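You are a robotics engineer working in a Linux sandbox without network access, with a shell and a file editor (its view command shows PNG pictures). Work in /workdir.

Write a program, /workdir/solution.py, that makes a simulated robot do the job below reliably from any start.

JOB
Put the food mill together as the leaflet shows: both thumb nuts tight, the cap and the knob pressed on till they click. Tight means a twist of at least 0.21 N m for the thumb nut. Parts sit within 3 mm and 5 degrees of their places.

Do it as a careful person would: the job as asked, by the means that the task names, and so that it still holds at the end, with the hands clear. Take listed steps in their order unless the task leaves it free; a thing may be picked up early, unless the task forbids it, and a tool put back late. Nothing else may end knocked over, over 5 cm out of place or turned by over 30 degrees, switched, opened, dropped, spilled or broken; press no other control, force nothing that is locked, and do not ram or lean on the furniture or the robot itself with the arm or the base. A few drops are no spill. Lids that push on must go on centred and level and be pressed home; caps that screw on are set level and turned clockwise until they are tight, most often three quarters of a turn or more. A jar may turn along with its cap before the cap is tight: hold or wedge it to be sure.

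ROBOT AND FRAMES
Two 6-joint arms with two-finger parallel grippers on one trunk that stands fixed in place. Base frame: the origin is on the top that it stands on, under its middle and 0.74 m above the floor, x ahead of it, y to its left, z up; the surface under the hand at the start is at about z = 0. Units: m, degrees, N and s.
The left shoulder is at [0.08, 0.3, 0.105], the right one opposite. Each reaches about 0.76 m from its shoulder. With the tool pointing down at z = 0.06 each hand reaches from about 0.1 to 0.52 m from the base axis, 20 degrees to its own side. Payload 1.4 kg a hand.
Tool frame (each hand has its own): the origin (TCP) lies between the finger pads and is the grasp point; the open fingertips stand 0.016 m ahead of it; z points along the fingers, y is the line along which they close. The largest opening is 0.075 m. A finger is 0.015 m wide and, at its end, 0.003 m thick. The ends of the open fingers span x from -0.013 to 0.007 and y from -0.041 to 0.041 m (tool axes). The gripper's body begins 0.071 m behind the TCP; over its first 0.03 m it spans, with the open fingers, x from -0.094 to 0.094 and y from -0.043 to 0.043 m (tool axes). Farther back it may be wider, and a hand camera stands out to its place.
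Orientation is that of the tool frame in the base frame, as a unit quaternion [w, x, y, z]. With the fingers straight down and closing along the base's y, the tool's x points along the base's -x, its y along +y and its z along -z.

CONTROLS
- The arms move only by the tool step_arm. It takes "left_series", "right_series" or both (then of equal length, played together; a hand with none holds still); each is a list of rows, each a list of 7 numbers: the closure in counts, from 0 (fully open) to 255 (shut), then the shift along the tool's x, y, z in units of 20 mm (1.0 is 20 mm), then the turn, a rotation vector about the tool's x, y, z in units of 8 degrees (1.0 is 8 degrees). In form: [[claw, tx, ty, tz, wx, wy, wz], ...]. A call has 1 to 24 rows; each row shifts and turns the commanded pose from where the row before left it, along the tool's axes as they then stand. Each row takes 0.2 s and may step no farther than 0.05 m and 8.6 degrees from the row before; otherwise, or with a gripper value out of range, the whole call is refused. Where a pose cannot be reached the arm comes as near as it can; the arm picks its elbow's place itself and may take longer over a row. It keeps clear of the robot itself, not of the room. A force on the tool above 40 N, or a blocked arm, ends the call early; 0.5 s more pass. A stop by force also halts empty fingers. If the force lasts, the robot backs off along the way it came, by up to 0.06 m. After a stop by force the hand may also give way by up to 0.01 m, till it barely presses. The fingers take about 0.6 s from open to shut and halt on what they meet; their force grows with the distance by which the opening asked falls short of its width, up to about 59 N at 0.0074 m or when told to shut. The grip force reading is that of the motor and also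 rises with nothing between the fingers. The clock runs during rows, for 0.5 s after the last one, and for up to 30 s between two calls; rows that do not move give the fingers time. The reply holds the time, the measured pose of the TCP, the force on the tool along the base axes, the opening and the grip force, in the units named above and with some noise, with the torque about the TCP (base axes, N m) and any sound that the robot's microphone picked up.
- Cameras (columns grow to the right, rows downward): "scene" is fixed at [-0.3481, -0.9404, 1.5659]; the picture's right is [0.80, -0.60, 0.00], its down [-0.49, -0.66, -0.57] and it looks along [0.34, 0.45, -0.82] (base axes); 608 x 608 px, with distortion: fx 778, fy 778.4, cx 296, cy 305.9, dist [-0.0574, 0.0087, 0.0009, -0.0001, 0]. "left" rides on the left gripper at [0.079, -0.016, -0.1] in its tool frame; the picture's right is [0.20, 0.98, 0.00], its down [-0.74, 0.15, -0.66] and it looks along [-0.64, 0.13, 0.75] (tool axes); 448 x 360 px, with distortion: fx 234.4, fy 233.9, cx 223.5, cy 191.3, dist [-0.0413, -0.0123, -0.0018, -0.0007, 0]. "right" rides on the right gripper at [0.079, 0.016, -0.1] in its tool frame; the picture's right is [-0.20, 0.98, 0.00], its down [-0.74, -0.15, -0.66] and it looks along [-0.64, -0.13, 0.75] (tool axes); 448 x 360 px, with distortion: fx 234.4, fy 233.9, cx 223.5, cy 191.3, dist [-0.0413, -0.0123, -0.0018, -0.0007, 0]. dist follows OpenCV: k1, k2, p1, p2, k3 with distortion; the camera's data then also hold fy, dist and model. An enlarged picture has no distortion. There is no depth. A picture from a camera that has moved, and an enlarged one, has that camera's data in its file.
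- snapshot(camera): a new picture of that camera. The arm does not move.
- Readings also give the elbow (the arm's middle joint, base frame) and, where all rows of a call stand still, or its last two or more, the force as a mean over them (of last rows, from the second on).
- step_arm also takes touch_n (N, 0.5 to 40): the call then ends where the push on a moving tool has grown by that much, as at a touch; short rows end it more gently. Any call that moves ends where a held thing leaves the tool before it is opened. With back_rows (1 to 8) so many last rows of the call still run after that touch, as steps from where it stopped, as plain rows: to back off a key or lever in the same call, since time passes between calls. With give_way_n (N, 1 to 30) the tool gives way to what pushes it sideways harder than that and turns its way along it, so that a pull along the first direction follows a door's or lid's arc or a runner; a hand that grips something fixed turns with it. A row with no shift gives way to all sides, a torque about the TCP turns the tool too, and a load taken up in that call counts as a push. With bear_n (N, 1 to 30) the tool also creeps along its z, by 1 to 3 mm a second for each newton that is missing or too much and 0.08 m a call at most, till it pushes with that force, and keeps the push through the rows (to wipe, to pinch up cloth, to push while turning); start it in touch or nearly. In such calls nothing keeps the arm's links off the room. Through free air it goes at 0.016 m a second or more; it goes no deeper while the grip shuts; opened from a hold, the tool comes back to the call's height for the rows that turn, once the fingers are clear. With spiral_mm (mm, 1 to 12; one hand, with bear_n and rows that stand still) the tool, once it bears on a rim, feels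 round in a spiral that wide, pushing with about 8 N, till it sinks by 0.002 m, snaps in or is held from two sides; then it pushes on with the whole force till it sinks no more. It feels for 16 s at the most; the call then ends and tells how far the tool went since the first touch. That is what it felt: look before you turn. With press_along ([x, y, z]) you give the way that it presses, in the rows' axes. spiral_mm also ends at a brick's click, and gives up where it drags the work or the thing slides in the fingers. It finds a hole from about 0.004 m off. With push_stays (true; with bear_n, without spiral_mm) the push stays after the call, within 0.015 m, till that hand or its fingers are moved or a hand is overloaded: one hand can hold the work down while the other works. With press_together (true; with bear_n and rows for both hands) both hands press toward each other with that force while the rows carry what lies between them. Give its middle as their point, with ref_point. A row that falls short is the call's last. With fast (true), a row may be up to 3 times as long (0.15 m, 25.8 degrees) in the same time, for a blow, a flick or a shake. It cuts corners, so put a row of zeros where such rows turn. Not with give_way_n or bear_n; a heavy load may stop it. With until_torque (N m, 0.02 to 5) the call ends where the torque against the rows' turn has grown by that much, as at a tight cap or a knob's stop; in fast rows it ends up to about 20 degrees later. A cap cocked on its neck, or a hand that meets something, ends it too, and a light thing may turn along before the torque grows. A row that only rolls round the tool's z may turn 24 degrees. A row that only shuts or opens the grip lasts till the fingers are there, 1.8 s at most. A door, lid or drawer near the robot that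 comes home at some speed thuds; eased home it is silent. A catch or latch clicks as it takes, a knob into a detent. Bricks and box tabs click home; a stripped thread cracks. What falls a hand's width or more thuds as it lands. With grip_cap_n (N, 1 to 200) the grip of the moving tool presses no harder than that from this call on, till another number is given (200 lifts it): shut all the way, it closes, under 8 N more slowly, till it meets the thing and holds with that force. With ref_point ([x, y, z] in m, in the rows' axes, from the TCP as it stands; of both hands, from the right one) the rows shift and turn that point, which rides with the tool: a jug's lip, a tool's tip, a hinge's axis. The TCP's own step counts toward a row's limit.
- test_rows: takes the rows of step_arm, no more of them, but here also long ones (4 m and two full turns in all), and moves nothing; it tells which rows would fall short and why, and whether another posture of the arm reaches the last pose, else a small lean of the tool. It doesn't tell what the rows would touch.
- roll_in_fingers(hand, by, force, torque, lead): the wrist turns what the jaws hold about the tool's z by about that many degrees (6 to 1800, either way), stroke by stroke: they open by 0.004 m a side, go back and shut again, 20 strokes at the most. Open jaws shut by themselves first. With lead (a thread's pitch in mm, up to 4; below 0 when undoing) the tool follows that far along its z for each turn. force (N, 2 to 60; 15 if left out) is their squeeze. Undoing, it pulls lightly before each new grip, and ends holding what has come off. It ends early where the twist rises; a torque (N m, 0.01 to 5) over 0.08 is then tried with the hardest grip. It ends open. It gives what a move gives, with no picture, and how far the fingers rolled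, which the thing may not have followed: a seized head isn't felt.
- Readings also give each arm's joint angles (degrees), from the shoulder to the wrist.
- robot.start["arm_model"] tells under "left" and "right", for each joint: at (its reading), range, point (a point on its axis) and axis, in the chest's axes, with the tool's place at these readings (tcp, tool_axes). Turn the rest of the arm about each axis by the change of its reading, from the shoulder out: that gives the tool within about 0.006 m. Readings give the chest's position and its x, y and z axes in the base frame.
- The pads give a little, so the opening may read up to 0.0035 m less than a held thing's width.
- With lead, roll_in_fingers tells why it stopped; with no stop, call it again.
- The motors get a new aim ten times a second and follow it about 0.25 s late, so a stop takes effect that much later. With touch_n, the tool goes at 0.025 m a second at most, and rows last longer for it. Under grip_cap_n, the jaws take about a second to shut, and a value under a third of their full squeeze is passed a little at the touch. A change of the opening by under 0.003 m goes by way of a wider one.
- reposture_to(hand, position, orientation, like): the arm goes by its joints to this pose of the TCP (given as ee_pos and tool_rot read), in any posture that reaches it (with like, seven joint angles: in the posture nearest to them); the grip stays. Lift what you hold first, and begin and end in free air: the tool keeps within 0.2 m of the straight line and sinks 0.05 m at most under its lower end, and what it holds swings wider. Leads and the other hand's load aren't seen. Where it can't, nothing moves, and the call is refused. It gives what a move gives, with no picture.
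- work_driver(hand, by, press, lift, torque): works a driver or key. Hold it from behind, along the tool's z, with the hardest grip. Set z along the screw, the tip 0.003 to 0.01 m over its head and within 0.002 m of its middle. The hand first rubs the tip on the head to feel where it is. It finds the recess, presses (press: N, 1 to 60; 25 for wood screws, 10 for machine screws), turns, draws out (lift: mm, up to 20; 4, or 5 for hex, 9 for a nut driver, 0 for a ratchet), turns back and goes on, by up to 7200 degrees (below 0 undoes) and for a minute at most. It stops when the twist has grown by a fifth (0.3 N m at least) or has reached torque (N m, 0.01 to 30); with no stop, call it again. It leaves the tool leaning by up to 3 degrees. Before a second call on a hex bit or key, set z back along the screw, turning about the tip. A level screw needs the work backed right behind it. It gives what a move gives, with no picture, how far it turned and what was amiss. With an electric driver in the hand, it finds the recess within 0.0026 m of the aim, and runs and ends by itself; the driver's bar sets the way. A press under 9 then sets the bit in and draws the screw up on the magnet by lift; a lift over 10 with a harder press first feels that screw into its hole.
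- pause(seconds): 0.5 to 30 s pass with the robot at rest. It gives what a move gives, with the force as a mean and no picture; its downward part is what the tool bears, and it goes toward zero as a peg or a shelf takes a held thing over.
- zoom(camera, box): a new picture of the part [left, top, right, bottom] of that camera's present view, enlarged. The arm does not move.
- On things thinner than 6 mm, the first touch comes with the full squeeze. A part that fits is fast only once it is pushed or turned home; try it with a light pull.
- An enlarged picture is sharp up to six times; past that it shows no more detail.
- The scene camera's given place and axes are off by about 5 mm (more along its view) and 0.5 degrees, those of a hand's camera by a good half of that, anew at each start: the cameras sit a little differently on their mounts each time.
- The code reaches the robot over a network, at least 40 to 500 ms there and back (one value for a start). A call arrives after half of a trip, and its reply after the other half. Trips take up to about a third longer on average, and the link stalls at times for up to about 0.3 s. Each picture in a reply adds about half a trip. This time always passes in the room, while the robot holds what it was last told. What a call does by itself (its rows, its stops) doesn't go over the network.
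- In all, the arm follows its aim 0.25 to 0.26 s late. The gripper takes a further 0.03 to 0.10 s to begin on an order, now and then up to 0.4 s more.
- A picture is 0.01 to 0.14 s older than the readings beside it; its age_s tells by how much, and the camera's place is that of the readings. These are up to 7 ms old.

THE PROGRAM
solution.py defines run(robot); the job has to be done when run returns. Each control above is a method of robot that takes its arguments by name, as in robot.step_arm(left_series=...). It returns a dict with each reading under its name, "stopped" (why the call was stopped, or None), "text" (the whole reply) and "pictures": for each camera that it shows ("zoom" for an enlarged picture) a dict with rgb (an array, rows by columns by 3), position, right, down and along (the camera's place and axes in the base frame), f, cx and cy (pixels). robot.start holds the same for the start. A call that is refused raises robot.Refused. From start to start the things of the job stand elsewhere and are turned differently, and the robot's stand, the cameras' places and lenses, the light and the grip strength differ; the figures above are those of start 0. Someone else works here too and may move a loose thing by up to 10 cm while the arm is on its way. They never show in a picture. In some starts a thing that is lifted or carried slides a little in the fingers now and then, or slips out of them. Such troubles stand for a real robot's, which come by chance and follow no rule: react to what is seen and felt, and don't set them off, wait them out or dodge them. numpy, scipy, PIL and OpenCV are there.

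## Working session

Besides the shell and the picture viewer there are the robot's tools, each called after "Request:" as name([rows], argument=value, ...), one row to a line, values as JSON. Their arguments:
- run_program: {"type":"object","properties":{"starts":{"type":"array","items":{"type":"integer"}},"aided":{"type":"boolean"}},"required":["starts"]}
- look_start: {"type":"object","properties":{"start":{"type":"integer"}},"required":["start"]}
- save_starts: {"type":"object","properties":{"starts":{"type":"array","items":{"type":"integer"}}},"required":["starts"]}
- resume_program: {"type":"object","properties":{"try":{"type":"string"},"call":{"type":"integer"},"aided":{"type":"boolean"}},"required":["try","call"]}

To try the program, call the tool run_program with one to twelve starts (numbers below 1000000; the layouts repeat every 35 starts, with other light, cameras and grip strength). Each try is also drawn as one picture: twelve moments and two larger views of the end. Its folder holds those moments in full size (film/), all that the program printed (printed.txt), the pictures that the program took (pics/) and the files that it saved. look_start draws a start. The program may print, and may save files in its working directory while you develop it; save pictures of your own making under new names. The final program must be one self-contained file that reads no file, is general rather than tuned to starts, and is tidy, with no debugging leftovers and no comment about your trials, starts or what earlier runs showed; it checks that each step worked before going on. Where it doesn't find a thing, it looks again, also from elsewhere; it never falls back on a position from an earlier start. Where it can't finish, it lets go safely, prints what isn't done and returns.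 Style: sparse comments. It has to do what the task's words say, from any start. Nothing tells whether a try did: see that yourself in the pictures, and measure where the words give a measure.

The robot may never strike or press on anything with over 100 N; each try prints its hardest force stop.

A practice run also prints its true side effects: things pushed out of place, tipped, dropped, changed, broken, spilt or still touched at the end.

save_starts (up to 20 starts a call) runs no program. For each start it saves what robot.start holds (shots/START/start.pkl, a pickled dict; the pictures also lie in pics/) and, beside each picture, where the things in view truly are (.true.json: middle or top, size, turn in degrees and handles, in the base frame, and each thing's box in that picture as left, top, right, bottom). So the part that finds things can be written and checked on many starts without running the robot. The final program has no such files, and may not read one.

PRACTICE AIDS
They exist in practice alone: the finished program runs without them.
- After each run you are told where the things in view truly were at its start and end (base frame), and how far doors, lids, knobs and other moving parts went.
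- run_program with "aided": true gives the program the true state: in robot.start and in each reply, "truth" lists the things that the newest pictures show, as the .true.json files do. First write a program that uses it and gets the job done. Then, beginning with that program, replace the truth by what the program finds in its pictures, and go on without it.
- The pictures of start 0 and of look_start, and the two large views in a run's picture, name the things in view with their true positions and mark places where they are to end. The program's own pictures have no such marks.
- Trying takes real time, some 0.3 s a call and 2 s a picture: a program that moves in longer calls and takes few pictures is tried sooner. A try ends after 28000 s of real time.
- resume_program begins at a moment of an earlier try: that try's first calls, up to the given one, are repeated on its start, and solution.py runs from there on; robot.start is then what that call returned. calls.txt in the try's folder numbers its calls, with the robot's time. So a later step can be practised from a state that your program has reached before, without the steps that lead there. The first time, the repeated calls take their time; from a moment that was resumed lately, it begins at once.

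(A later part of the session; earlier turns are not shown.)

```bash
cd /workdir; cat src/20_shapes.py
```

```text
# ---------------------------------------------------------------- shapes (mm; origin under the middle)

class Mesh:
    def __init__(self, *solids):
        starts = np.cumsum([0] + [len(v) for v, _ in solids])
        self.points = np.vstack([v for v, _ in solids]) * MM
        faces = np.vstack([f + s for (_, f), s in zip(solids, starts)])
        a, b, c = self.points[faces.T]
        normals = np.cross(b - a, c - a)
        real = norm(normals, axis=1) > 1e-13
        self.faces, self.normals = faces[real], unit(normals[real])
        self.areas = norm(normals[real], axis=1) / 2
        self.levels = (self.normals * a[real]).sum(1)
        sides = np.sort(np.vstack([self.faces[:, k] for k in ([0, 1], [1, 2], [2, 0])]), axis=1)
        order = np.lexsort(sides.T)
        sides, owner = sides[order], order % len(self.faces)
        twin = np.flatnonzero((sides[1:] == sides[:-1]).all(1))
        self.edges, self.flanks = sides[twin], np.c_[owner[twin], owner[twin + 1]]
        self.sharp = angle(*self.normals[self.flanks.T]) > 38 * DEG
        self.middle = (self.points.min(0) + self.points.max(0)) / 2
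        self.radius = norm(self.points - self.middle, axis=1).max()
        self.heart = self.areas @ self.points[self.faces].mean(1) / self.areas.sum()
        self.samples, self.contours = {}, {}

    def dots(self, step):
        """Points all over the surface, about a step apart."""
        if step not in self.samples:
            dice = np.random.default_rng(0)
            a, b = self.points[self.edges[self.sharp].T]
            k = np.repeat(np.arange(len(a)), np.ceil(3 * norm(a - b, axis=1) / step).astype(int))
            on_edges = a[k] + dice.random((len(k), 1)) * (b - a)[k]
            k = np.repeat(np.arange(len(self.faces)), np.ceil(3 * self.areas / step ** 2).astype(int))
            on_faces = (dice.dirichlet([1, 1, 1], len(k))[..., None] * self.points[self.faces[k]]).sum(1)
            P = np.vstack([self.points, on_edges, on_faces])
            cell = np.round(P / step).astype(np.int64) @ [1 << 40, 1 << 20, 1]
            self.samples[step] = P[np.unique(cell, return_index=True)[1]]
        return self.samples[step]


def loft(*rings, hollow=False):
    m, n = len(rings), len(rings[0])
    V, i = np.vstack(rings), np.arange(n)
    j, F = (i + 1) % n, []
    for k in range(m if hollow else m - 1):
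        a, b = k * n, (k + 1) % m * n
        F += [np.c_[a + i, a + j, b + j], np.c_[a + i, b + j, b + i]]
    if not hollow:
        V = np.vstack([V, np.mean(rings[0], 0), np.mean(rings[-1], 0)])
        F += [np.c_[j, i, [m * n] * n], np.c_[(m - 1) * n + i, (m - 1) * n + j, [m * n + 1] * n]]
    return V, np.vstack(F)


def ring(r, z, n=32, x=0.0):
    a, r = np.arange(n) * 2 * np.pi / n, r * (1 + np.pi ** 2 / (3 * n * n))
    return np.c_[x + r * np.cos(a), r * np.sin(a), [z] * n]


def lathe(*profile, n=32, x=0.0, hollow=False):
    return loft(*[ring(r, z, n, x) for r, z in profile], hollow=hollow)


def rect(x0, x1, y0, y1, z, r=0.0):
    corners = (x1 - r, y1 - r), (x0 + r, y1 - r), (x0 + r, y0 + r), (x1 - r, y0 + r)
    return np.array([[x + r * np.cos(a), y + r * np.sin(a), z] for k, (x, y) in enumerate(corners)
                     for a in (k + np.linspace(0, 1, 5 if r else 1)) * np.pi / 2])


def box(x0, x1, y0, y1, z0, z1, r=0.0):
    return loft(rect(x0, x1, y0, y1, z0, r), rect(x0, x1, y0, y1, z1, r))


def rod(a, b, r, n=10, ends=0.0):
    a, b = np.array(a, float), np.array(b, float)
    z = unit(b - a)
    x = unit(np.cross(z, [0.3, 0.5, 0.8]))
    V, F = lathe((r, -ends), (r, norm(b - a) + ends), n=n)
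    return a + V @ np.array([x, np.cross(z, x), z]), F


def bore(r, z0, z1, x):
    return lathe((r, z0), (r + 0.3, (z0 + z1) / 2), (r, z1 + 0.01), n=16, x=x, hollow=True)


def blade(start):
    return loft(*[move(turn(2, (start + 120 * t) * DEG) @ rise(0.3 + 15.7 * t),
                       [[9, 0, 0], [9, 0, 3.2], [43, 0, 3.2], [43, 0, 0]]) for t in np.linspace(0, 1, 13)])


def jaw(side, width, pad=False):
    """One finger in the tool's frame; pad: only the part whose edges show clearly."""
    levels = [(-61, -95, 5.4, 25.6), (-53, -95, 4.2, 24), (-42, -61, 3.1, 20.6)]
    if pad:
        levels = [(-60.8, -72, 5.4, 25.6), (-48, -62.7, 3.5, 23.1)]
    return loft(*[rect(x, 6.5, *sorted(side * (width / 2 + np.array([inner, outer]))), z)
                  for z, x, inner, outer in levels + [(-10.7, -29.1, 0.9, 7.6), (16, -5.9, 0, 2.8)]])


def gripper(width, side):
    """The whole hand at this opening (mm)."""
    span = max(width / 2 + 27, 46)
    return Mesh(jaw(1, width), jaw(-1, width), box(-95, 7, -span, span, -69, -61), box(-90, 4, -46, 46, -88, -69),
                rod((-44, 0, -88), (-44, 0, -150), 31), rod((-20, 0, -120), (80, -16 * side, -114), 7, 4),
                rod((79, -16 * side, -100), (95, -19 * side, -119), 16, 8))


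ROD_X, ROD_TOP, BOARD_TOP, FOOT_TOP = 102, 153.2, 16, 28
FOOT_PLATE = box(-124.5, 124.5, -69.5, 69.5, BOARD_TOP, FOOT_TOP, 24)
FOOT_RING = lathe((52.5, FOOT_TOP), (50.5, 33), (48.5, 33), (46.5, FOOT_TOP), (47.5, 23), n=48, hollow=True)
RODS = [lathe((3.9, FOOT_TOP), (3.9, 151.5), (2.9, ROD_TOP), n=16, x=x) for x in (-ROD_X, ROD_X)]
BOARD = Mesh(box(-408, 408, -88, 218, 0, BOARD_TOP))
FOOT = Mesh(FOOT_PLATE, FOOT_RING, *RODS)
NUTS = [Mesh(loft(ring(4.3, 0, 48), ring(9.56, 0, 48), ring(9.56, 5, 48), ring(lobes, 5, 48), ring(lobes, 17, 48),
                  ring(4.3, 18, 48), hollow=True))
        for lobes in 14.4 + 0.52 * np.cos(np.add.outer(range(4), range(48)) * np.pi / 2)]      # one for each phase of the lobes
EARS = box(81, 117, -15, 15, 56, 59), box(-117, -81, -15, 15, 56, 59), bore(5, 56, 59, ROD_X), bore(5, 56, 59, -ROD_X)

SHAPES = {
    'tube': Mesh(lathe((4.55, 0), (10.86, 0), (10.86, 95), (4.55, 95), hollow=True)),
    'bowl': Mesh(lathe((41.6, 0), (55.9, 12), (62.4, 26), (69.9, 44.7), (68.6, 46), (59.4, 26), (52.9, 13),
                       (42.3, 4), n=48)),
    'hopper': Mesh(lathe((41.9, 0), (49.8, 0), (49.8, 10.6), (81.2, 58.9), (78.5, 59), (48, 10.6), (48, 3.3),
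                         (41.9, 3.3), n=48, hollow=True), *EARS),
    'sieve': Mesh(lathe((47, 0), (47, 2.7), n=48), lathe((6.1, 2.7), (6.1, 19.7), (4.2, 23.5), n=16)),
    'paddle': Mesh(lathe((11.9, 0), (11.9, 24.5), (10.9, 25.5), n=24), lathe((6.4, 25.5), (6.4, 64.2), (5.6, 65), n=20),
                   box(-4, 4, -4, 4, 65, 76.2), lathe((2.9, 76.2), (2.9, 86.3), (1.8, 87.4), n=16), blade(0), blade(180)),
    'bush': Mesh(lathe((7.2, 0), (11.9, 0), (11.9, 27), (7.2, 27), hollow=True)),
    'bridge': Mesh(box(-117, 117, -13.85, 13.85, 0, 10),
                   bore(4.7, 0, 10, ROD_X), bore(4.7, 0, 10, -ROD_X), bore(7.75, 0, 10, 0)),
    'nut': NUTS[0],
    'crank': Mesh(loft(rect(-4.93, 4.93, -4.93, 4.93, 0, 0.05), rect(-12, 72.3, -12.1, 12.1, 0, 6),
                       rect(-12, 72.3, -12.1, 12.1, 10.9, 6), rect(-4.93, 4.93, -4.93, 4.93, 10.9, 0.05), hollow=True),
                  lathe((4.46, 10.9), (4.46, 29.8), (3.2, 31), n=16, x=62.4)),
    'knob': Mesh(lathe((4.5, 15), (4.5, 0), (10.9, 0), (10.9, 7), (14.4, 16), (14.9, 22), (14.9, 34), (13.7, 38.5),
                       (10.8, 41), (6, 42))),
    'cap': Mesh(lathe((3.25, 9), (3.25, 0), (10.9, 0), (10.9, 13), (10.5, 15), (9.3, 16.4), (7, 17))),
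}
TRIMS = {'hopper': Mesh(*EARS), 'paddle': Mesh(blade(0), blade(180)), 'crank': SHAPES['crank']}     # what shows a spin
```

```bash
cd /workdir; cat src/30_vision.py; cat /tmp/insp.py
```

```text
# ---------------------------------------------------------------- fitting shapes to pictures

class Body:
    def __init__(self, mesh, T, kind=None, grip=None):
        self.mesh, self.T, self.kind, self.grip = mesh, T, kind, grip

    @property
    def middle(self):
        return move(self.T, self.mesh.middle)


def camera_pose(picture):
    u, _, v = np.linalg.svd(np.c_[picture['right'], picture['down'], picture['along']])
    return pose(u @ v, picture['position'])


class View:
    """An undistorted picture, its camera's pose T, and the robot's own parts that may stand in the way."""
    known = None

    def __init__(self, picture):
        self.rgb, self.f = np.asarray(picture['rgb']), picture['f']
        self.centre = np.array([picture['cx'], picture['cy']])
        self.K = np.array([[self.f, 0, self.centre[0]], [0, self.f, self.centre[1]], [0, 0, 1]])
        if picture.get('dist') is not None:
            lens = self.K.copy()
            lens[1, 1] = picture['fy']
            self.rgb = cv2.undistort(self.rgb, lens, np.asarray(picture['dist']), None, self.K)
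        self.size = np.array(self.rgb.shape[1::-1])
        self.T = camera_pose(picture)
        self.riders, self.screens, self.arm, self.q, self.maps = [], [], None, None, {}

    def pixel(self, P):
        return self.centre + self.f * P[..., :2] / np.maximum(P[..., 2:], MM)

    def project(self, P):
        return self.pixel(move(inv(self.T), P))

    def shows(self, u, rim=3):
        return ((u > rim) & (u < self.size - 1 - rim)).all(-1)

    def obstacles(self, bodies):
        """Meshes with their poses in the camera's frame."""
        back = inv(self.T)
        return self.riders + [(b.mesh, back @ b.T) for b in self.screens + list(bodies)]

    def mask(self, obstacles):
        out = np.zeros(self.rgb.shape[:2], np.uint8)
        for mesh, M in obstacles:
            P = move(M, mesh.points)[mesh.faces[mesh.normals @ inv(M)[:3, 3] > mesh.levels]]
            for corners in np.round(self.pixel(P[P[..., 2].min(1) > 0.01]) * 8).astype(np.int32):
                cv2.fillConvexPoly(out, corners, 1, shift=3)
        return out

    def on_level(self, z):
        """The homography from (x, y) at this height to pixels."""
        M = inv(self.T)[:3]
        return self.K @ np.c_[M[:, :2], M[:, 2] * z + M[:, 3]]


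def hidden(P, mesh, M, slack):
    """Which of these points, in the camera's frame, lie behind the mesh."""
    out, rays = np.zeros(len(P), bool), unit(P)
    middle = move(M, mesh.middle)
    near = np.flatnonzero(middle @ middle - (rays @ middle) ** 2 < mesh.radius ** 2)
    front = mesh.faces[mesh.normals @ inv(M)[:3, 3] - mesh.levels > 1e-6] if len(near) else []
    if len(front):
        a, b, c = move(M, mesh.points)[front.T]
        sides = np.cross([b, c, a], [c, a, b])
        sides = (sides / (sides[0] * a).sum(1)[:, None]).astype(np.float32)
        a, b, c = sides @ (P[near] - slack * rays[near]).T.astype(np.float32)
        out[near] = ((np.minimum(np.minimum(a, b), c) >= -1e-6) & (a + b + c > 1)).any(0)
    return out


class Outline:
    """Samples along the edges that a body should show in a view."""

    def __init__(self, view, body, others=(), count=240):
        self.view, self.body = view, body
        mesh, M = body.mesh, inv(view.T) @ body.T
        front = (mesh.normals @ inv(M)[:3, 3] > mesh.levels)[mesh.flanks]
        rim = front[:, 0] != front[:, 1]
        shown = np.flatnonzero(rim | (mesh.sharp & front[:, 0]))
        a, b = move(M, mesh.points)[mesh.edges[shown].T]
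        length = np.minimum(norm(view.pixel(a) - view.pixel(b), axis=1), 700) * (np.maximum(a, b)[:, 2] > 0.03)
        ends = np.cumsum(length)
        spacing = max(2.5, length.sum() / (8 * count))
        at = np.arange(1, length.sum(), spacing)
        k = np.searchsorted(ends, at)
        P = b[k] + ((ends[k] - at) / length[k])[:, None] * (a - b)[k]
        keep = np.flatnonzero((P[:, 2] > 0.03) & view.shows(view.pixel(P)))
        if len(keep) > count:
            keep, spacing = keep[np.linspace(0, len(keep) - 1, count).astype(int)], spacing * len(keep) / count
        keep = keep[~hidden(P[keep], mesh, M, 0.4 * MM)]
        whole = len(keep)
        for other, N in view.obstacles(o for o in others if o is not body):
            if len(keep):
                keep = keep[~hidden(P[keep], other, N, 1.5 * MM)]
        self.share = len(keep) / max(whole, 1)
        P, k = P[keep], k[keep]
        self.points, self.u, self.rim = move(inv(M), P), view.pixel(P), rim[shown][k]
        self.ways, self.along = unit(b - a)[k] @ M[:3, :3], unit(view.pixel(P + 1e-3 * (b - a)[k]) - self.u)
        self.across = self.along[:, ::-1] * [1, -1]
        self.fine = view.f * MM / np.median(P[:, 2]) if len(P) else 1.0      # pixels per mm
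        self.length = len(P) * spacing / self.fine

    def __len__(self):
        return len(self.u)

    def seek(self, reach, image):
        """Notes the strongest colour steps across each sample."""
        offsets = np.arange(-int(reach) - 3, int(reach) + 4)
        line = self.u[:, None] + offsets[:, None] * self.across[:, None]
        profile = sum(cv2.remap(image, (line + side * self.along[:, None]).astype(np.float32), None, cv2.INTER_LINEAR,
                                borderMode=cv2.BORDER_REPLICATE).astype(np.float32) for side in (-1.3, 0, 1.3))
        profile = profile.reshape(len(self), len(offsets), -1)
        step = norm(2 * (profile[:, 3:-1] - profile[:, 1:-3]) + (profile[:, 4:] - profile[:, :-4]) / 2, axis=2) / 18
        left, mid, right = step[:, :-2], step[:, 1:-1], step[:, 2:]
        peaks = np.where((mid >= left) & (mid > right) & (mid > 2.2), mid, 0)
        best = np.arange(len(self))[:, None], np.argsort(-peaks, axis=1)[:, :4]
        exact = offsets[3:-3] + (left - right) / 2 / np.minimum(left - 2 * mid + right, -1e-6)
        strength = peaks[best]
        self.found = np.where(strength > 0, exact[best], 1e3)
        self.trust = np.minimum(strength / 10, 1) * np.sqrt(strength / (strength[:, :1] + 1e-9))

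    def misfit(self, scale):
        """Each sample's distance to its likeliest edge, its weight, and its slope over a twist of the body."""
        view, W = self.view, move(self.body.T, self.points)
        P = move(inv(view.T), W)
        gaps = self.found - ((view.pixel(P) - self.u) * self.across).sum(1)[:, None]
        weights = self.trust / (1 + (gaps / scale) ** 2) ** 2
        best = np.arange(len(P)), weights.argmax(1)
        slope = view.f / P[:, 2:] * np.c_[self.across, -(self.across * P[:, :2]).sum(1) / P[:, 2]] @ view.T[:3, :3].T
        return gaps[best], weights[best], np.c_[slope, np.cross(W, slope)]

    def agreement(self):
        slack = max(1.5, 0.45 * self.fine)
        gaps, weights, _ = self.misfit(slack)
        return np.minimum(3 * weights, 1) * (abs(gaps) < slack)


class Freedom:
    """Unknowns that move views or bodies. Each member has a basis from the unknowns to its twist in the base frame."""

    def __init__(self, bases, spread, x=None):
        self.bases, self.spread = bases, np.asarray(spread, float)
        self.x = np.zeros(len(self.spread)) if x is None else x.copy()


def loose(members, pivot, slide, tilt, axes=np.eye(3)):
    """Lets the members move as one, by about so many mm along and degrees about the axes."""
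    basis = np.block([[axes, np.cross(pivot, axes.T).T], [np.zeros((3, 3)), axes]])
    spread = np.r_[np.broadcast_to(slide, 3) * MM, np.broadcast_to(tilt, 3) * DEG]
    return Freedom({member: basis for member in members}, spread)


def depth_free(view, point):
    """Lets the camera slide toward the point, so that a slight error in a shape's size is not taken for depth."""
    return Freedom({view: np.r_[unit(point - view.T[:3, 3]), 0, 0, 0][:, None]}, [8 * MM])


def align(pairs, freedoms, reaches, others=(), paint=None, count=240, pixels=False):
    """Moves what is free till the bodies' outlines lie on the views' edges. reaches: in mm, or in pixels."""
    ends = np.cumsum([0] + [len(f.x) for f in freedoms])
    bases = {}
    for f, a, b in zip(freedoms, ends, ends[1:]):
        for member, basis in f.bases.items():
            bases.setdefault(member, np.zeros((6, ends[-1])))[:, a:b] = basis
    x, prior = np.concatenate([f.x for f in freedoms]), np.concatenate([f.spread for f in freedoms]) ** -2
    for reach in reaches:
        outlines = [o for o in (Outline(view, body, others, count) for view, body in pairs) if len(o) > 3]
        for o in outlines:
            o.reach = reach if pixels else max(reach * o.fine, 3)
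            o.seek(o.reach, paint(o.view, o.body) if paint else o.view.rgb)
        for share in (0.7, 0.5, 0.35, 0.25):
            H, g = np.diag(prior), -prior * x
            for o in outlines:
                scale = max(share * o.reach, 0.9)
                gaps, weights, J = o.misfit(scale)
                B = np.zeros((6, len(x))) + bases.get(o.body, 0) - bases.get(o.view, 0)
                Jw = J.T * weights / scale ** 2
                H, g = H + B.T @ (Jw @ J) @ B, g + B.T @ (Jw @ gaps)
            step = np.linalg.solve(H, g)
            x += step
            for member, basis in bases.items():
                twist, at = basis @ step, member.T[:3, 3]
                member.T = shift(twist[:3] + np.cross(twist[3:], at)) @ spin(twist[3:], at) @ member.T
    for f, a, b in zip(freedoms, ends, ends[1:]):
        f.x = x[a:b]
    return outlines


def agreement(outlines):
    return np.concatenate([o.agreement() for o in outlines]).mean() if outlines else 0.0


def edge_maps(view, coarse):
    """Edge strength in eight directions, in the picture shrunk by this factor.

    Where the view has a mask of what is known, that counts for nothing, and the rest only as far as it stands out.
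    """
    if coarse not in view.maps:
        image = cv2.GaussianBlur(view.rgb.astype(np.float32), (0, 0), 0.5 * coarse + 0.3)
        image = cv2.resize(image, None, fx=1 / coarse, fy=1 / coarse)
        gx, gy = cv2.Sobel(image, -1, 1, 0, scale=1 / 8), cv2.Sobel(image, -1, 0, 1, scale=1 / 8)
        xx, xy, yy = (gx * gx).sum(2), (gx * gy).sum(2), (gy * gy).sum(2)
        steep, way = np.sqrt(xx + yy), np.arctan2(2 * xy, xx - yy) / 2
        strength = 255 * steep / (steep + 3) * steep / (cv2.dilate(steep, np.ones((3, 3))) + 1e-3)
        maps = [np.uint8(strength * np.cos(way - k * np.pi / 8) ** 6) for k in range(8)]
        maps = [np.maximum(m, cv2.dilate(m, np.ones((3, 3))) // 4 * 3) for m in maps]
        if view.known is not None:
            fresh = cv2.resize(view.known, image.shape[1::-1], interpolation=cv2.INTER_NEAREST) == 0
            maps = [np.uint8(np.clip(50 + fresh * (m - cv2.blur(np.float32(m), (13, 13))), 0, 255)) for m in maps]
        view.maps[coarse] = np.array(maps)
    return view.maps[coarse]


SIDES = unit(np.c_[turn(2, np.arange(240) * 2.39996)[:, :2, 0], np.tan(np.arcsin(np.linspace(-0.995, 0.995, 240)))])


def contour(mesh, side):
    """Points on the edges that the mesh shows to this side, and the edges' directions."""
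    if side not in mesh.contours:
        eye = mesh.middle + 0.25 * SIDES[side]
        front = (mesh.normals @ eye > mesh.levels)[mesh.flanks]
        a, b = mesh.points[mesh.edges[(front[:, 0] != front[:, 1]) | (mesh.sharp & front[:, 0])].T]
        length = norm(np.cross(b - a, SIDES[side]), axis=1)
        at = np.linspace(0.003, 0.997, 160) * length.sum()
        k = np.searchsorted(np.cumsum(length), at)
        P = b[k] + ((np.cumsum(length)[k] - at) / length[k])[:, None] * (a - b)[k]
        keep = np.flatnonzero(~hidden(P - eye, mesh, shift(-eye), 0.4 * MM))
        keep = keep[np.linspace(0, len(keep) - 1, 48).astype(int)]
        mesh.contours[side] = P[keep], unit(b - a)[k[keep]]
    return mesh.contours[side]


def tally(view, P, ways, shifts, grain, covered=None):
    """For each set of edge points (base frame) and each shift: how much of it lies on edges, to about this grain."""
    middle = P[0].mean(0)
    coarse = int(np.clip(np.round(grain * view.f / norm(view.T[:3, 3] - middle) / 1.3), 1, 8))
    maps = edge_maps(view, coarse)
    if covered is not None:
        maps = np.where(cv2.resize(np.uint8(covered), maps.shape[:0:-1], interpolation=cv2.INTER_NEAREST), np.uint8(50), maps)
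    u = view.project(P)
    along = view.project(P + MM * ways) - u
    ways = np.round(np.arctan2(along[..., 0], -along[..., 1]) * 8 / np.pi).astype(np.int32) % 8
    steps = np.round((view.project(middle + shifts) - view.project(middle)) / coarse).astype(np.int32).clip(-99, 99)
    rim = 2 * abs(steps).max() + 2
    maps = np.pad(maps, ((0, 0), (rim, rim), (rim, rim)), constant_values=50)
    _, rows, columns = maps.shape
    u = np.clip(np.round((u + 0.5) / coarse - 0.5) + rim, rim // 2, [columns - rim // 2 - 1, rows - rim // 2 - 1]).astype(np.int32)
    at, steps = (ways * rows + u[..., 1]) * columns + u[..., 0], steps[:, 1] * columns + steps[:, 0]
    total = np.zeros((len(P), len(steps)), np.uint16)
    for point in at.T:
        total += maps.take(point[:, None] + steps)
    return total / np.float32(255 * at.shape[1])


def votes(view, mesh, poses, shifts, grain, covered=None):
    """The tally for a mesh in each of these poses."""
    sides, which = np.unique(((move(inv(poses), view.T[:3, 3]) - mesh.middle) @ SIDES.T).argmax(1), return_inverse=True)
    P, ways = np.swapaxes([contour(mesh, side) for side in sides], 0, 1)[:, which]
    return tally(view, move(poses, P), move(poses, P + ways) - move(poses, P), shifts, grain, covered)


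def best_step(bodies, views, others, shifts, grain, motions=np.eye(4)[None], caution=1.0):
    """The motion and shift after which the bodies' outlines lie best on the views' edges; small ones are preferred."""
    outlines = [o for o in (Outline(view, body, others, 90) for view in views for body in bodies) if len(o) > 5]
    total = np.ones((len(motions), len(shifts)))
    for o in outlines:
        poses = motions @ o.body.T
        total += len(o) * tally(o.view, move(poses, o.points), o.ways @ np.swapaxes(poses[:, :3, :3], 1, 2), shifts, grain)
    total *= 1 - caution * (22 * norm(shifts, axis=1) + 0.25 * norm(rotvec(motions), axis=1)[:, None])
    m, k = np.unravel_index(total.argmax(), total.shape)
    return shift(shifts[k]) @ motions[m]


def carry(members, motion):
    for member in members:
        member.T = motion @ member.T


def lattice(reach, step, heights=(0,)):
    """Shifts within a disc, at each of these heights."""
    line = np.arange(-round(reach / step), round(reach / step) + 1) * step
    return np.array([[x, y, z] for x in line for y in line for z in heights if np.hypot(x, y) < reach + step / 2])


def find_spin(part, views, reach):
    """Turns a part about its own axis, by so many degrees at most, till its trims lie on the views' edges."""
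    if part.kind == 'nut':
        shifts = lattice(1.5 * MM, 0.5 * MM)
        part.mesh = max(NUTS, key=lambda mesh: sum(votes(view, mesh, part.T[None], shifts @ view.T[:3, :3].T, 0.5 * MM).max()
                                                   for view in views))
    elif part.kind in TRIMS and reach:
        spins = degrees(-reach, reach + 0.1, 0.75)
        score = sum(votes(view, TRIMS[part.kind], part.T @ turn(2, spins), lattice(MM, MM), 1.3 * MM, view.mask(view.obstacles(())))
                    for view in views)
        part.T = part.T @ turn(2, spins[(score.max(1) * (1 - 0.06 * abs(spins))).argmax()])
import sys; sys.path.insert(0,'/workdir/dev')
from mill import *
import mill; mill.log=lambda *a:None
def inspections(run,kinds):
    ends=[int(l.split('#')[1].split()[0]) for l in open(f'/workdir/runs/{run}/log.txt') if ' inspect ' in l]
    for m in marks(run):
        if m[1]!='inspect': continue
        S,args=goto(run,m); part=args[0]
        if part.kind not in kinds: continue
        e=[x for x in ends if x>m[0]]
        if not e: continue
        vs=[S.tint(v) for v in views_between(S,m[0],e[0])]
        S.close_ups=lambda *a,vs=vs:([v for v in vs if not v.zoomed],[v for v in vs if v.zoomed]); S.carve=lambda v:None
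        yield S,part,e[0],[v for v in vs if v.zoomed]
        for k in ('close_ups','carve','recognise'): S.__dict__.pop(k,None)
```

```bash
cd /workdir; cat src/60_sight.py
```

```text
# ---------------------------------------------------------------- looking

def rig_colours(rgb):
    """Masks of the board's green and the foot's red."""
    r, g, b = np.moveaxis(cv2.blur(rgb, (3, 3)).astype(np.float32) + 2, -1, 0)
    return (g > 1.12 * r) & (g > 1.06 * b), (r > 1.45 * g) & (r * b > 1.45 * g * g) & (r > 45)


def overhead(view, image, z, shrink=1):
    """The image laid out on the grid's cells at this height; 0 outside the view."""
    H = view.on_level(z) @ FROM_CELL @ np.diag([shrink, shrink, 1])
    size = GRID[1] // shrink, GRID[0] // shrink
    out = cv2.warpPerspective(image, H, size, flags=cv2.INTER_NEAREST | cv2.WARP_INVERSE_MAP)
    rows, columns = np.arange(size[1], dtype=np.float32), np.arange(size[0], dtype=np.float32)
    depth = np.add.outer(np.float32(H[2, 1]) * rows + np.float32(H[2, 2]), np.float32(H[2, 0]) * columns)
    return out * ((depth > 0.02) & (depth < (0.5 if view.arm else 9)))


class Sight:
    """The cameras, their calibration, and the moves that looking takes."""

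    def __init__(self, robot):
        self.robot, self.arms = robot, []
        self.arms += [Arm(robot, name, self.report) for name in ('left', 'right')]
        self.wholes = {arm: View(robot.start['pictures'][arm.name if arm else 'scene']) for arm in self.arms + [None]}
        self.mast = Body(Mesh(*[rod(*piece) for piece in MAST]), np.eye(4))
        self.scene_fix, self.foot, self.board = np.eye(4), None, None
        self.parts, self.loads, self.pools, self.ceiling = [], {}, {}, 0.115
        near = np.min([norm(places() - arm.base[:2], axis=-1) for arm in self.arms], axis=0) < 0.43
        self.clutter = self.unseen = np.where(near, 0.16, 0.3).astype(np.float32)
        self.slopes, self.squeeze, self.sounds = self.clutter, None, []

    def report(self, reply):
        for arm in self.arms:
            if arm.name + '_ee_pos' in reply:
                arm.read(reply)
        self.sounds += [sound for sound in ('snap', 'click', 'pop') if sound in str(reply.get('heard'))]
        log('HEARD', reply['heard']) if reply.get('heard') else None  # DEV

    def other(self, arm):
        return self.arms[arm is self.arms[0]]

    def standing(self, but=()):
        return [b for b in [self.foot] + self.parts if b is not None and b not in but]

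    def heights(self, but=()):
        """Around a part in a tight spot, the clutter is taken at its lowest likely height."""
        tight = self.squeeze is not None and norm(places() - self.squeeze[:2], axis=-1) < 0.16
        return stamp(np.maximum(np.where(tight, self.slopes, self.clutter), self.ceiling), self.standing(but))

    def space(self, arm, but=()):
        return Space(self.heights(but), arm, self.other(arm))

    def snap(self, arm, box=None):
        """A picture from this arm's camera (None: the scene camera), enlarged if a box is given."""
        name = arm.name if arm else 'scene'
        reply = self.robot.snapshot(camera=name) if box is None else self.robot.zoom(camera=name, box=box)
        self.report(reply)
        view = View(reply['pictures'][name if box is None else 'zoom'])
        view.screens = [self.mast] + [b for a in self.arms for b in a.bodies()[:3 if a is arm else None]]
        if arm:
            q = arm.solve(shift(arm.drift) @ view.T @ inv(arm.given_lens))
            view.arm, view.q, view.width = arm, q if abs(q - arm.reading).max() < 2 * DEG else arm.reading, arm.width
            self.repose(view)
        else:
            view.T = self.scene_fix @ view.T
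        keep_view(view)  # DEV
        return view

    def repose(self, view):
        arm = view.arm
        view.T = arm.tool(view.q + arm.offset) @ arm.lens
        view.riders = [(arm.hand(view.width), inv(arm.lens))]

    def open_to(self, camera, point, radius, carrier):
        """How much of the place around the point the robot leaves open to a camera with this pose."""
        P = move(inv(camera), point + radius * SIDES[::8] * [1, 1, 0.6])
        screens = [(b.mesh, inv(camera) @ b.T) for a in self.arms if a is not carrier for b in a.bodies()]
        screens += [(carrier.hand(), inv(carrier.lens))] if carrier else []
        return 1 - np.any([hidden(P, mesh, M, 0) for mesh, M in screens], axis=0).mean()

    def zoom(self, arm, point, radius):
        """An enlarged picture around the point; None if that is out of view."""
        whole = self.wholes[arm]
        camera = arm.tool() @ arm.lens if arm else self.scene_fix @ whole.T
        P = move(inv(camera), point)
        if P[2] < 0.03 or not whole.shows(whole.pixel(P), 8) or self.open_to(camera, point, radius / 2, arm) < 0.15:
            return None
        half = np.clip(whole.f * radius * norm(P) / P[2] ** 2 / whole.size[1], 1 / 12, 0.5) * whole.size
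        u = np.clip(whole.pixel(P), half, whole.size - half)
        return self.snap(arm, np.round(np.r_[u - half, u + half]).astype(int).tolist())

    def go(self, arm, goal, space=None):
        """Takes a free way to this posture; False if there is none."""
        load, space = self.loads.get(arm), space or self.space(arm)
        for attempt, shyness in enumerate((0.003, 0.012, 0.02, 0.003, 0.03, 0.007)):
            if abs(arm.q - goal).max() < 1.5 * DEG:
                return True
            arm.anchor()
            way = space.route(goal, load, shyness)
            if way is None:
                if attempt:
                    continue
                return False
            dense = np.vstack([np.linspace(a, b, 24 // len(way) + 1)[1:] for a, b in zip([arm.q] + way, way)])
            if (space.from_robot(dense).min() > 0.035 or arm.allows(dense)) and all(self.reach(arm, q) for q in way):
                return True
        return False

    def reach(self, arm, q):
        """One leg of a way; False if the robot's own guard ends it early."""
        if arm.glide([q], 0.75 if arm in self.loads else 1.0)['stopped']:
            raise Trouble(f'the {arm.name} arm met something on its way')
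        log('fell short', (arm.q - q) / DEG) if arm.adrift or abs(arm.q - q).max() > 4 * DEG else None  # DEV
        return not arm.adrift and norm(arm.balls(arm.q)[0] - arm.balls(q)[0], axis=1).max() < 0.025

    def pool(self, arm):
        if arm not in self.pools:
            self.pools[arm] = postures(arm)
        return self.pools[arm]

    def outlooks(self, arm, space, point, near, far, spare=0.03):
        """Free postures whose camera has the point in the open part of its picture."""
        q, cameras = self.pool(arm)
        P = ((point - cameras[:, :3, 3])[:, None] @ cameras[:, :3, :3])[:, 0]
        x, y = P[:, 0] / P[:, 2], P[:, 1] / P[:, 2]
        good = (P[:, 2] > 0) & (abs(x) < 0.45) & (abs(y + 0.42) < 0.18) & (abs(norm(P, axis=1) - (near + far) / 2) < (far - near) / 2)
        k = rng.permutation(np.flatnonzero(good))[:500]
        k = k[space.clear(q[k], 0.02, load=self.loads.get(arm), shyness=0.006)]
        k = k[space.sees(cameras[k, :3, 3], point, spare)] if spare else k
        lines = point + np.linspace(0.1, 0.8, 8)[:, None] * (cameras[k, None, :3, 3] - point)
        k = k[np.all([to_segment(lines, a[:, None], b[:, None]).min(1) > r + 0.012 for a, b, r in arm.limbs(q[k])[:3]], axis=0)]
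        return q[k], cameras[k]

    def rise_from_start(self):
        for arm in self.arms:
            T = arm.tool()
            outward = unit((T[:3, 3] - arm.base) * [1, 1, 0])
            arm.straight(rise(0.02) @ T, 0.5)
            arm.straight(shift(0.11 * UP - 0.03 * outward) @ spin(22 * DEG * np.cross(outward, UP), T[:3, 3]) @ T, 0.7)

    def sweep(self, arm, bearings):
        """Pictures from high up, all round the arm's own base."""
        views = []
        for k, bearing in enumerate(bearings):
            way = 1 - 2 * (k % 2)
            q = np.array([-arm.side * bearing, -32 + 6 * way, 108 - 4 * way, 80, 8 * way, -14 * way]) * DEG
            if self.go(arm, q):
                views.append(self.snap(arm))
        return views

    def find_foot(self, views):
        """The pose at which the foot covers most red and its board most green."""
        red, green, seen = np.zeros((3, GRID[0] // 4, GRID[1] // 4), np.float32)
        for view in views:
            shown = 1 - view.mask(view.obstacles(()))
            for total, mask in zip((green, red, seen), (*rig_colours(view.rgb), 1)):
                total += overhead(view, shown * mask, 0.022, 4)
        red, green, best = red / (seen + 0.5), green / (seen + 0.5), (0.0, None)
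        around = (np.moveaxis(np.indices((121, 121)), 0, -1) - 60) * 4 * CELL
        for yaw in degrees(0, 360, 5):
            x, y = np.moveaxis(around @ turn(2, yaw)[:2, :2], -1, 0) / MM
            foot, board = (abs(x) < 124) & (abs(y) < 69), (abs(x) < 408) & (abs(y - 65) < 153)
            rim = (abs(x) < 170) & (abs(y) < 115) & ~foot
            score = (cv2.filter2D(red, -1, (foot / foot.sum() - rim / rim.sum()).astype(np.float32), borderType=0)
                     + cv2.filter2D(green, -1, ((board & ~foot) / board.sum()).astype(np.float32), borderType=0))
            at = np.unravel_index(score.argmax(), score.shape)
            if score[at] > best[0]:
                best = score[at], shift([*(CORNER + 4 * CELL * np.array(at)), 0]) @ turn(2, yaw)
        log('foot', float(best[0]), best[1][:2, 3], rotvec(best[1]) / DEG)  # DEV
        if best[0] > 0.6:
            self.foot, self.board = Body(FOOT, best[1], 'foot'), Body(BOARD, best[1].copy(), 'board')
        return self.foot is not None

    def calibrate_lens(self, arm, views):
        """Finds where the camera truly sits from the fingers in its pictures."""
        width = views[0].width / MM
        fingers = Body(Mesh(jaw(1, width, True), jaw(-1, width, True)), np.eye(4))
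        for view in views:
            view.T, view.riders, view.screens, view.kept = arm.given_lens.copy(), [], [], view.screens
        shifts = lattice(6 * MM, 0.5 * MM) @ arm.given_lens[:3, :3].T
        best = sum(votes(view, fingers.mesh, fingers.T[None], shifts, 0.5 * MM) for view in views).argmax()
        carry(views, shift(-shifts[best]))
        mount = loose(views, views[0].T[:3, 3], [2.5, 2.5, 5], 0.15, views[0].T[:3, :3])
        outlines = align([(view, fingers) for view in views], [mount], (8, 5, 3, 3), pixels=True)
        arm.lens = views[0].T
        log('lens', arm.name, (arm.lens - arm.given_lens)[:3, 3] / MM, float(agreement(outlines)))  # DEV
        for view in views:
            view.screens = view.kept
            self.repose(view)

    def calibrate(self, views, rounds):
        """Fits joint offsets, scene camera and foot to all these views. rounds: lists of reaches in pixels."""
        rig, plate = [self.foot, self.board], Body(Mesh(FOOT_PLATE), None)
        masks = {}

        def paint(view, body):
            if view not in masks:
                green, red = rig_colours(view.rgb)
                masks[view] = [cv2.GaussianBlur(cv2.morphologyEx(np.uint8(m) * 200, cv2.MORPH_CLOSE, np.ones((5, 5))), (0, 0), 1.2)
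                               for m in (red, red | green)]
            return masks[view][body is self.board]

        for reaches in rounds:
            coarse, plate.T = reaches[0] > 10, self.foot.T.copy()
            joints = [Freedom({v: arm.sway(v.q + arm.offset) for v in views if v.arm is arm}, DOUBT, arm.errors)
                      for arm in self.arms]
            scene = [v for v in views if not v.arm]
            before = scene[0].T
            freedoms = joints + [loose(rig + [plate], self.foot.T[:3, 3], [30, 30, 0.5], [0.03, 0.03, 5]),
                                 loose(scene, before[:3, 3], 8, 0.7)]
            freedoms += [loose([v], v.T[:3, 3], 0.7, 0.2) for v in views if v.arm and not coarse]
            pairs = [(v, b) for v in views for b in (plate if coarse else self.foot, self.board)]
            others = () if coarse else self.standing() + [self.board]
            outlines = align(pairs, freedoms, reaches, others, paint if coarse else None, pixels=True)
            self.scene_fix = scene[0].T @ inv(before) @ self.scene_fix
            for arm, freedom in zip(self.arms, joints):
                arm.correct(freedom.x)
            for view in views:
                if view.arm:
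                    self.repose(view)
            log('cal', reaches, *[np.round(a.errors / np.repeat([DEG, MM], [6, 3]), 1) for a in self.arms], self.foot.T[:3, 3], rotvec(self.foot.T)[2] / DEG, float(agreement(outlines)))  # DEV
        spots = (places() - self.board.middle[:2]) @ self.board.T[:2, :2]
        self.floor = np.float32(BOARD_TOP * MM * (abs(spots) < np.ptp(BOARD.points, axis=0)[:2] / 2).all(2))
        self.pools = {}
        return agreement([o for o in outlines if o.body is self.foot])

    def park(self, arm):
        """Draws the arm back, turned away from the other one."""
        return self.go(arm, arm.parked)
```

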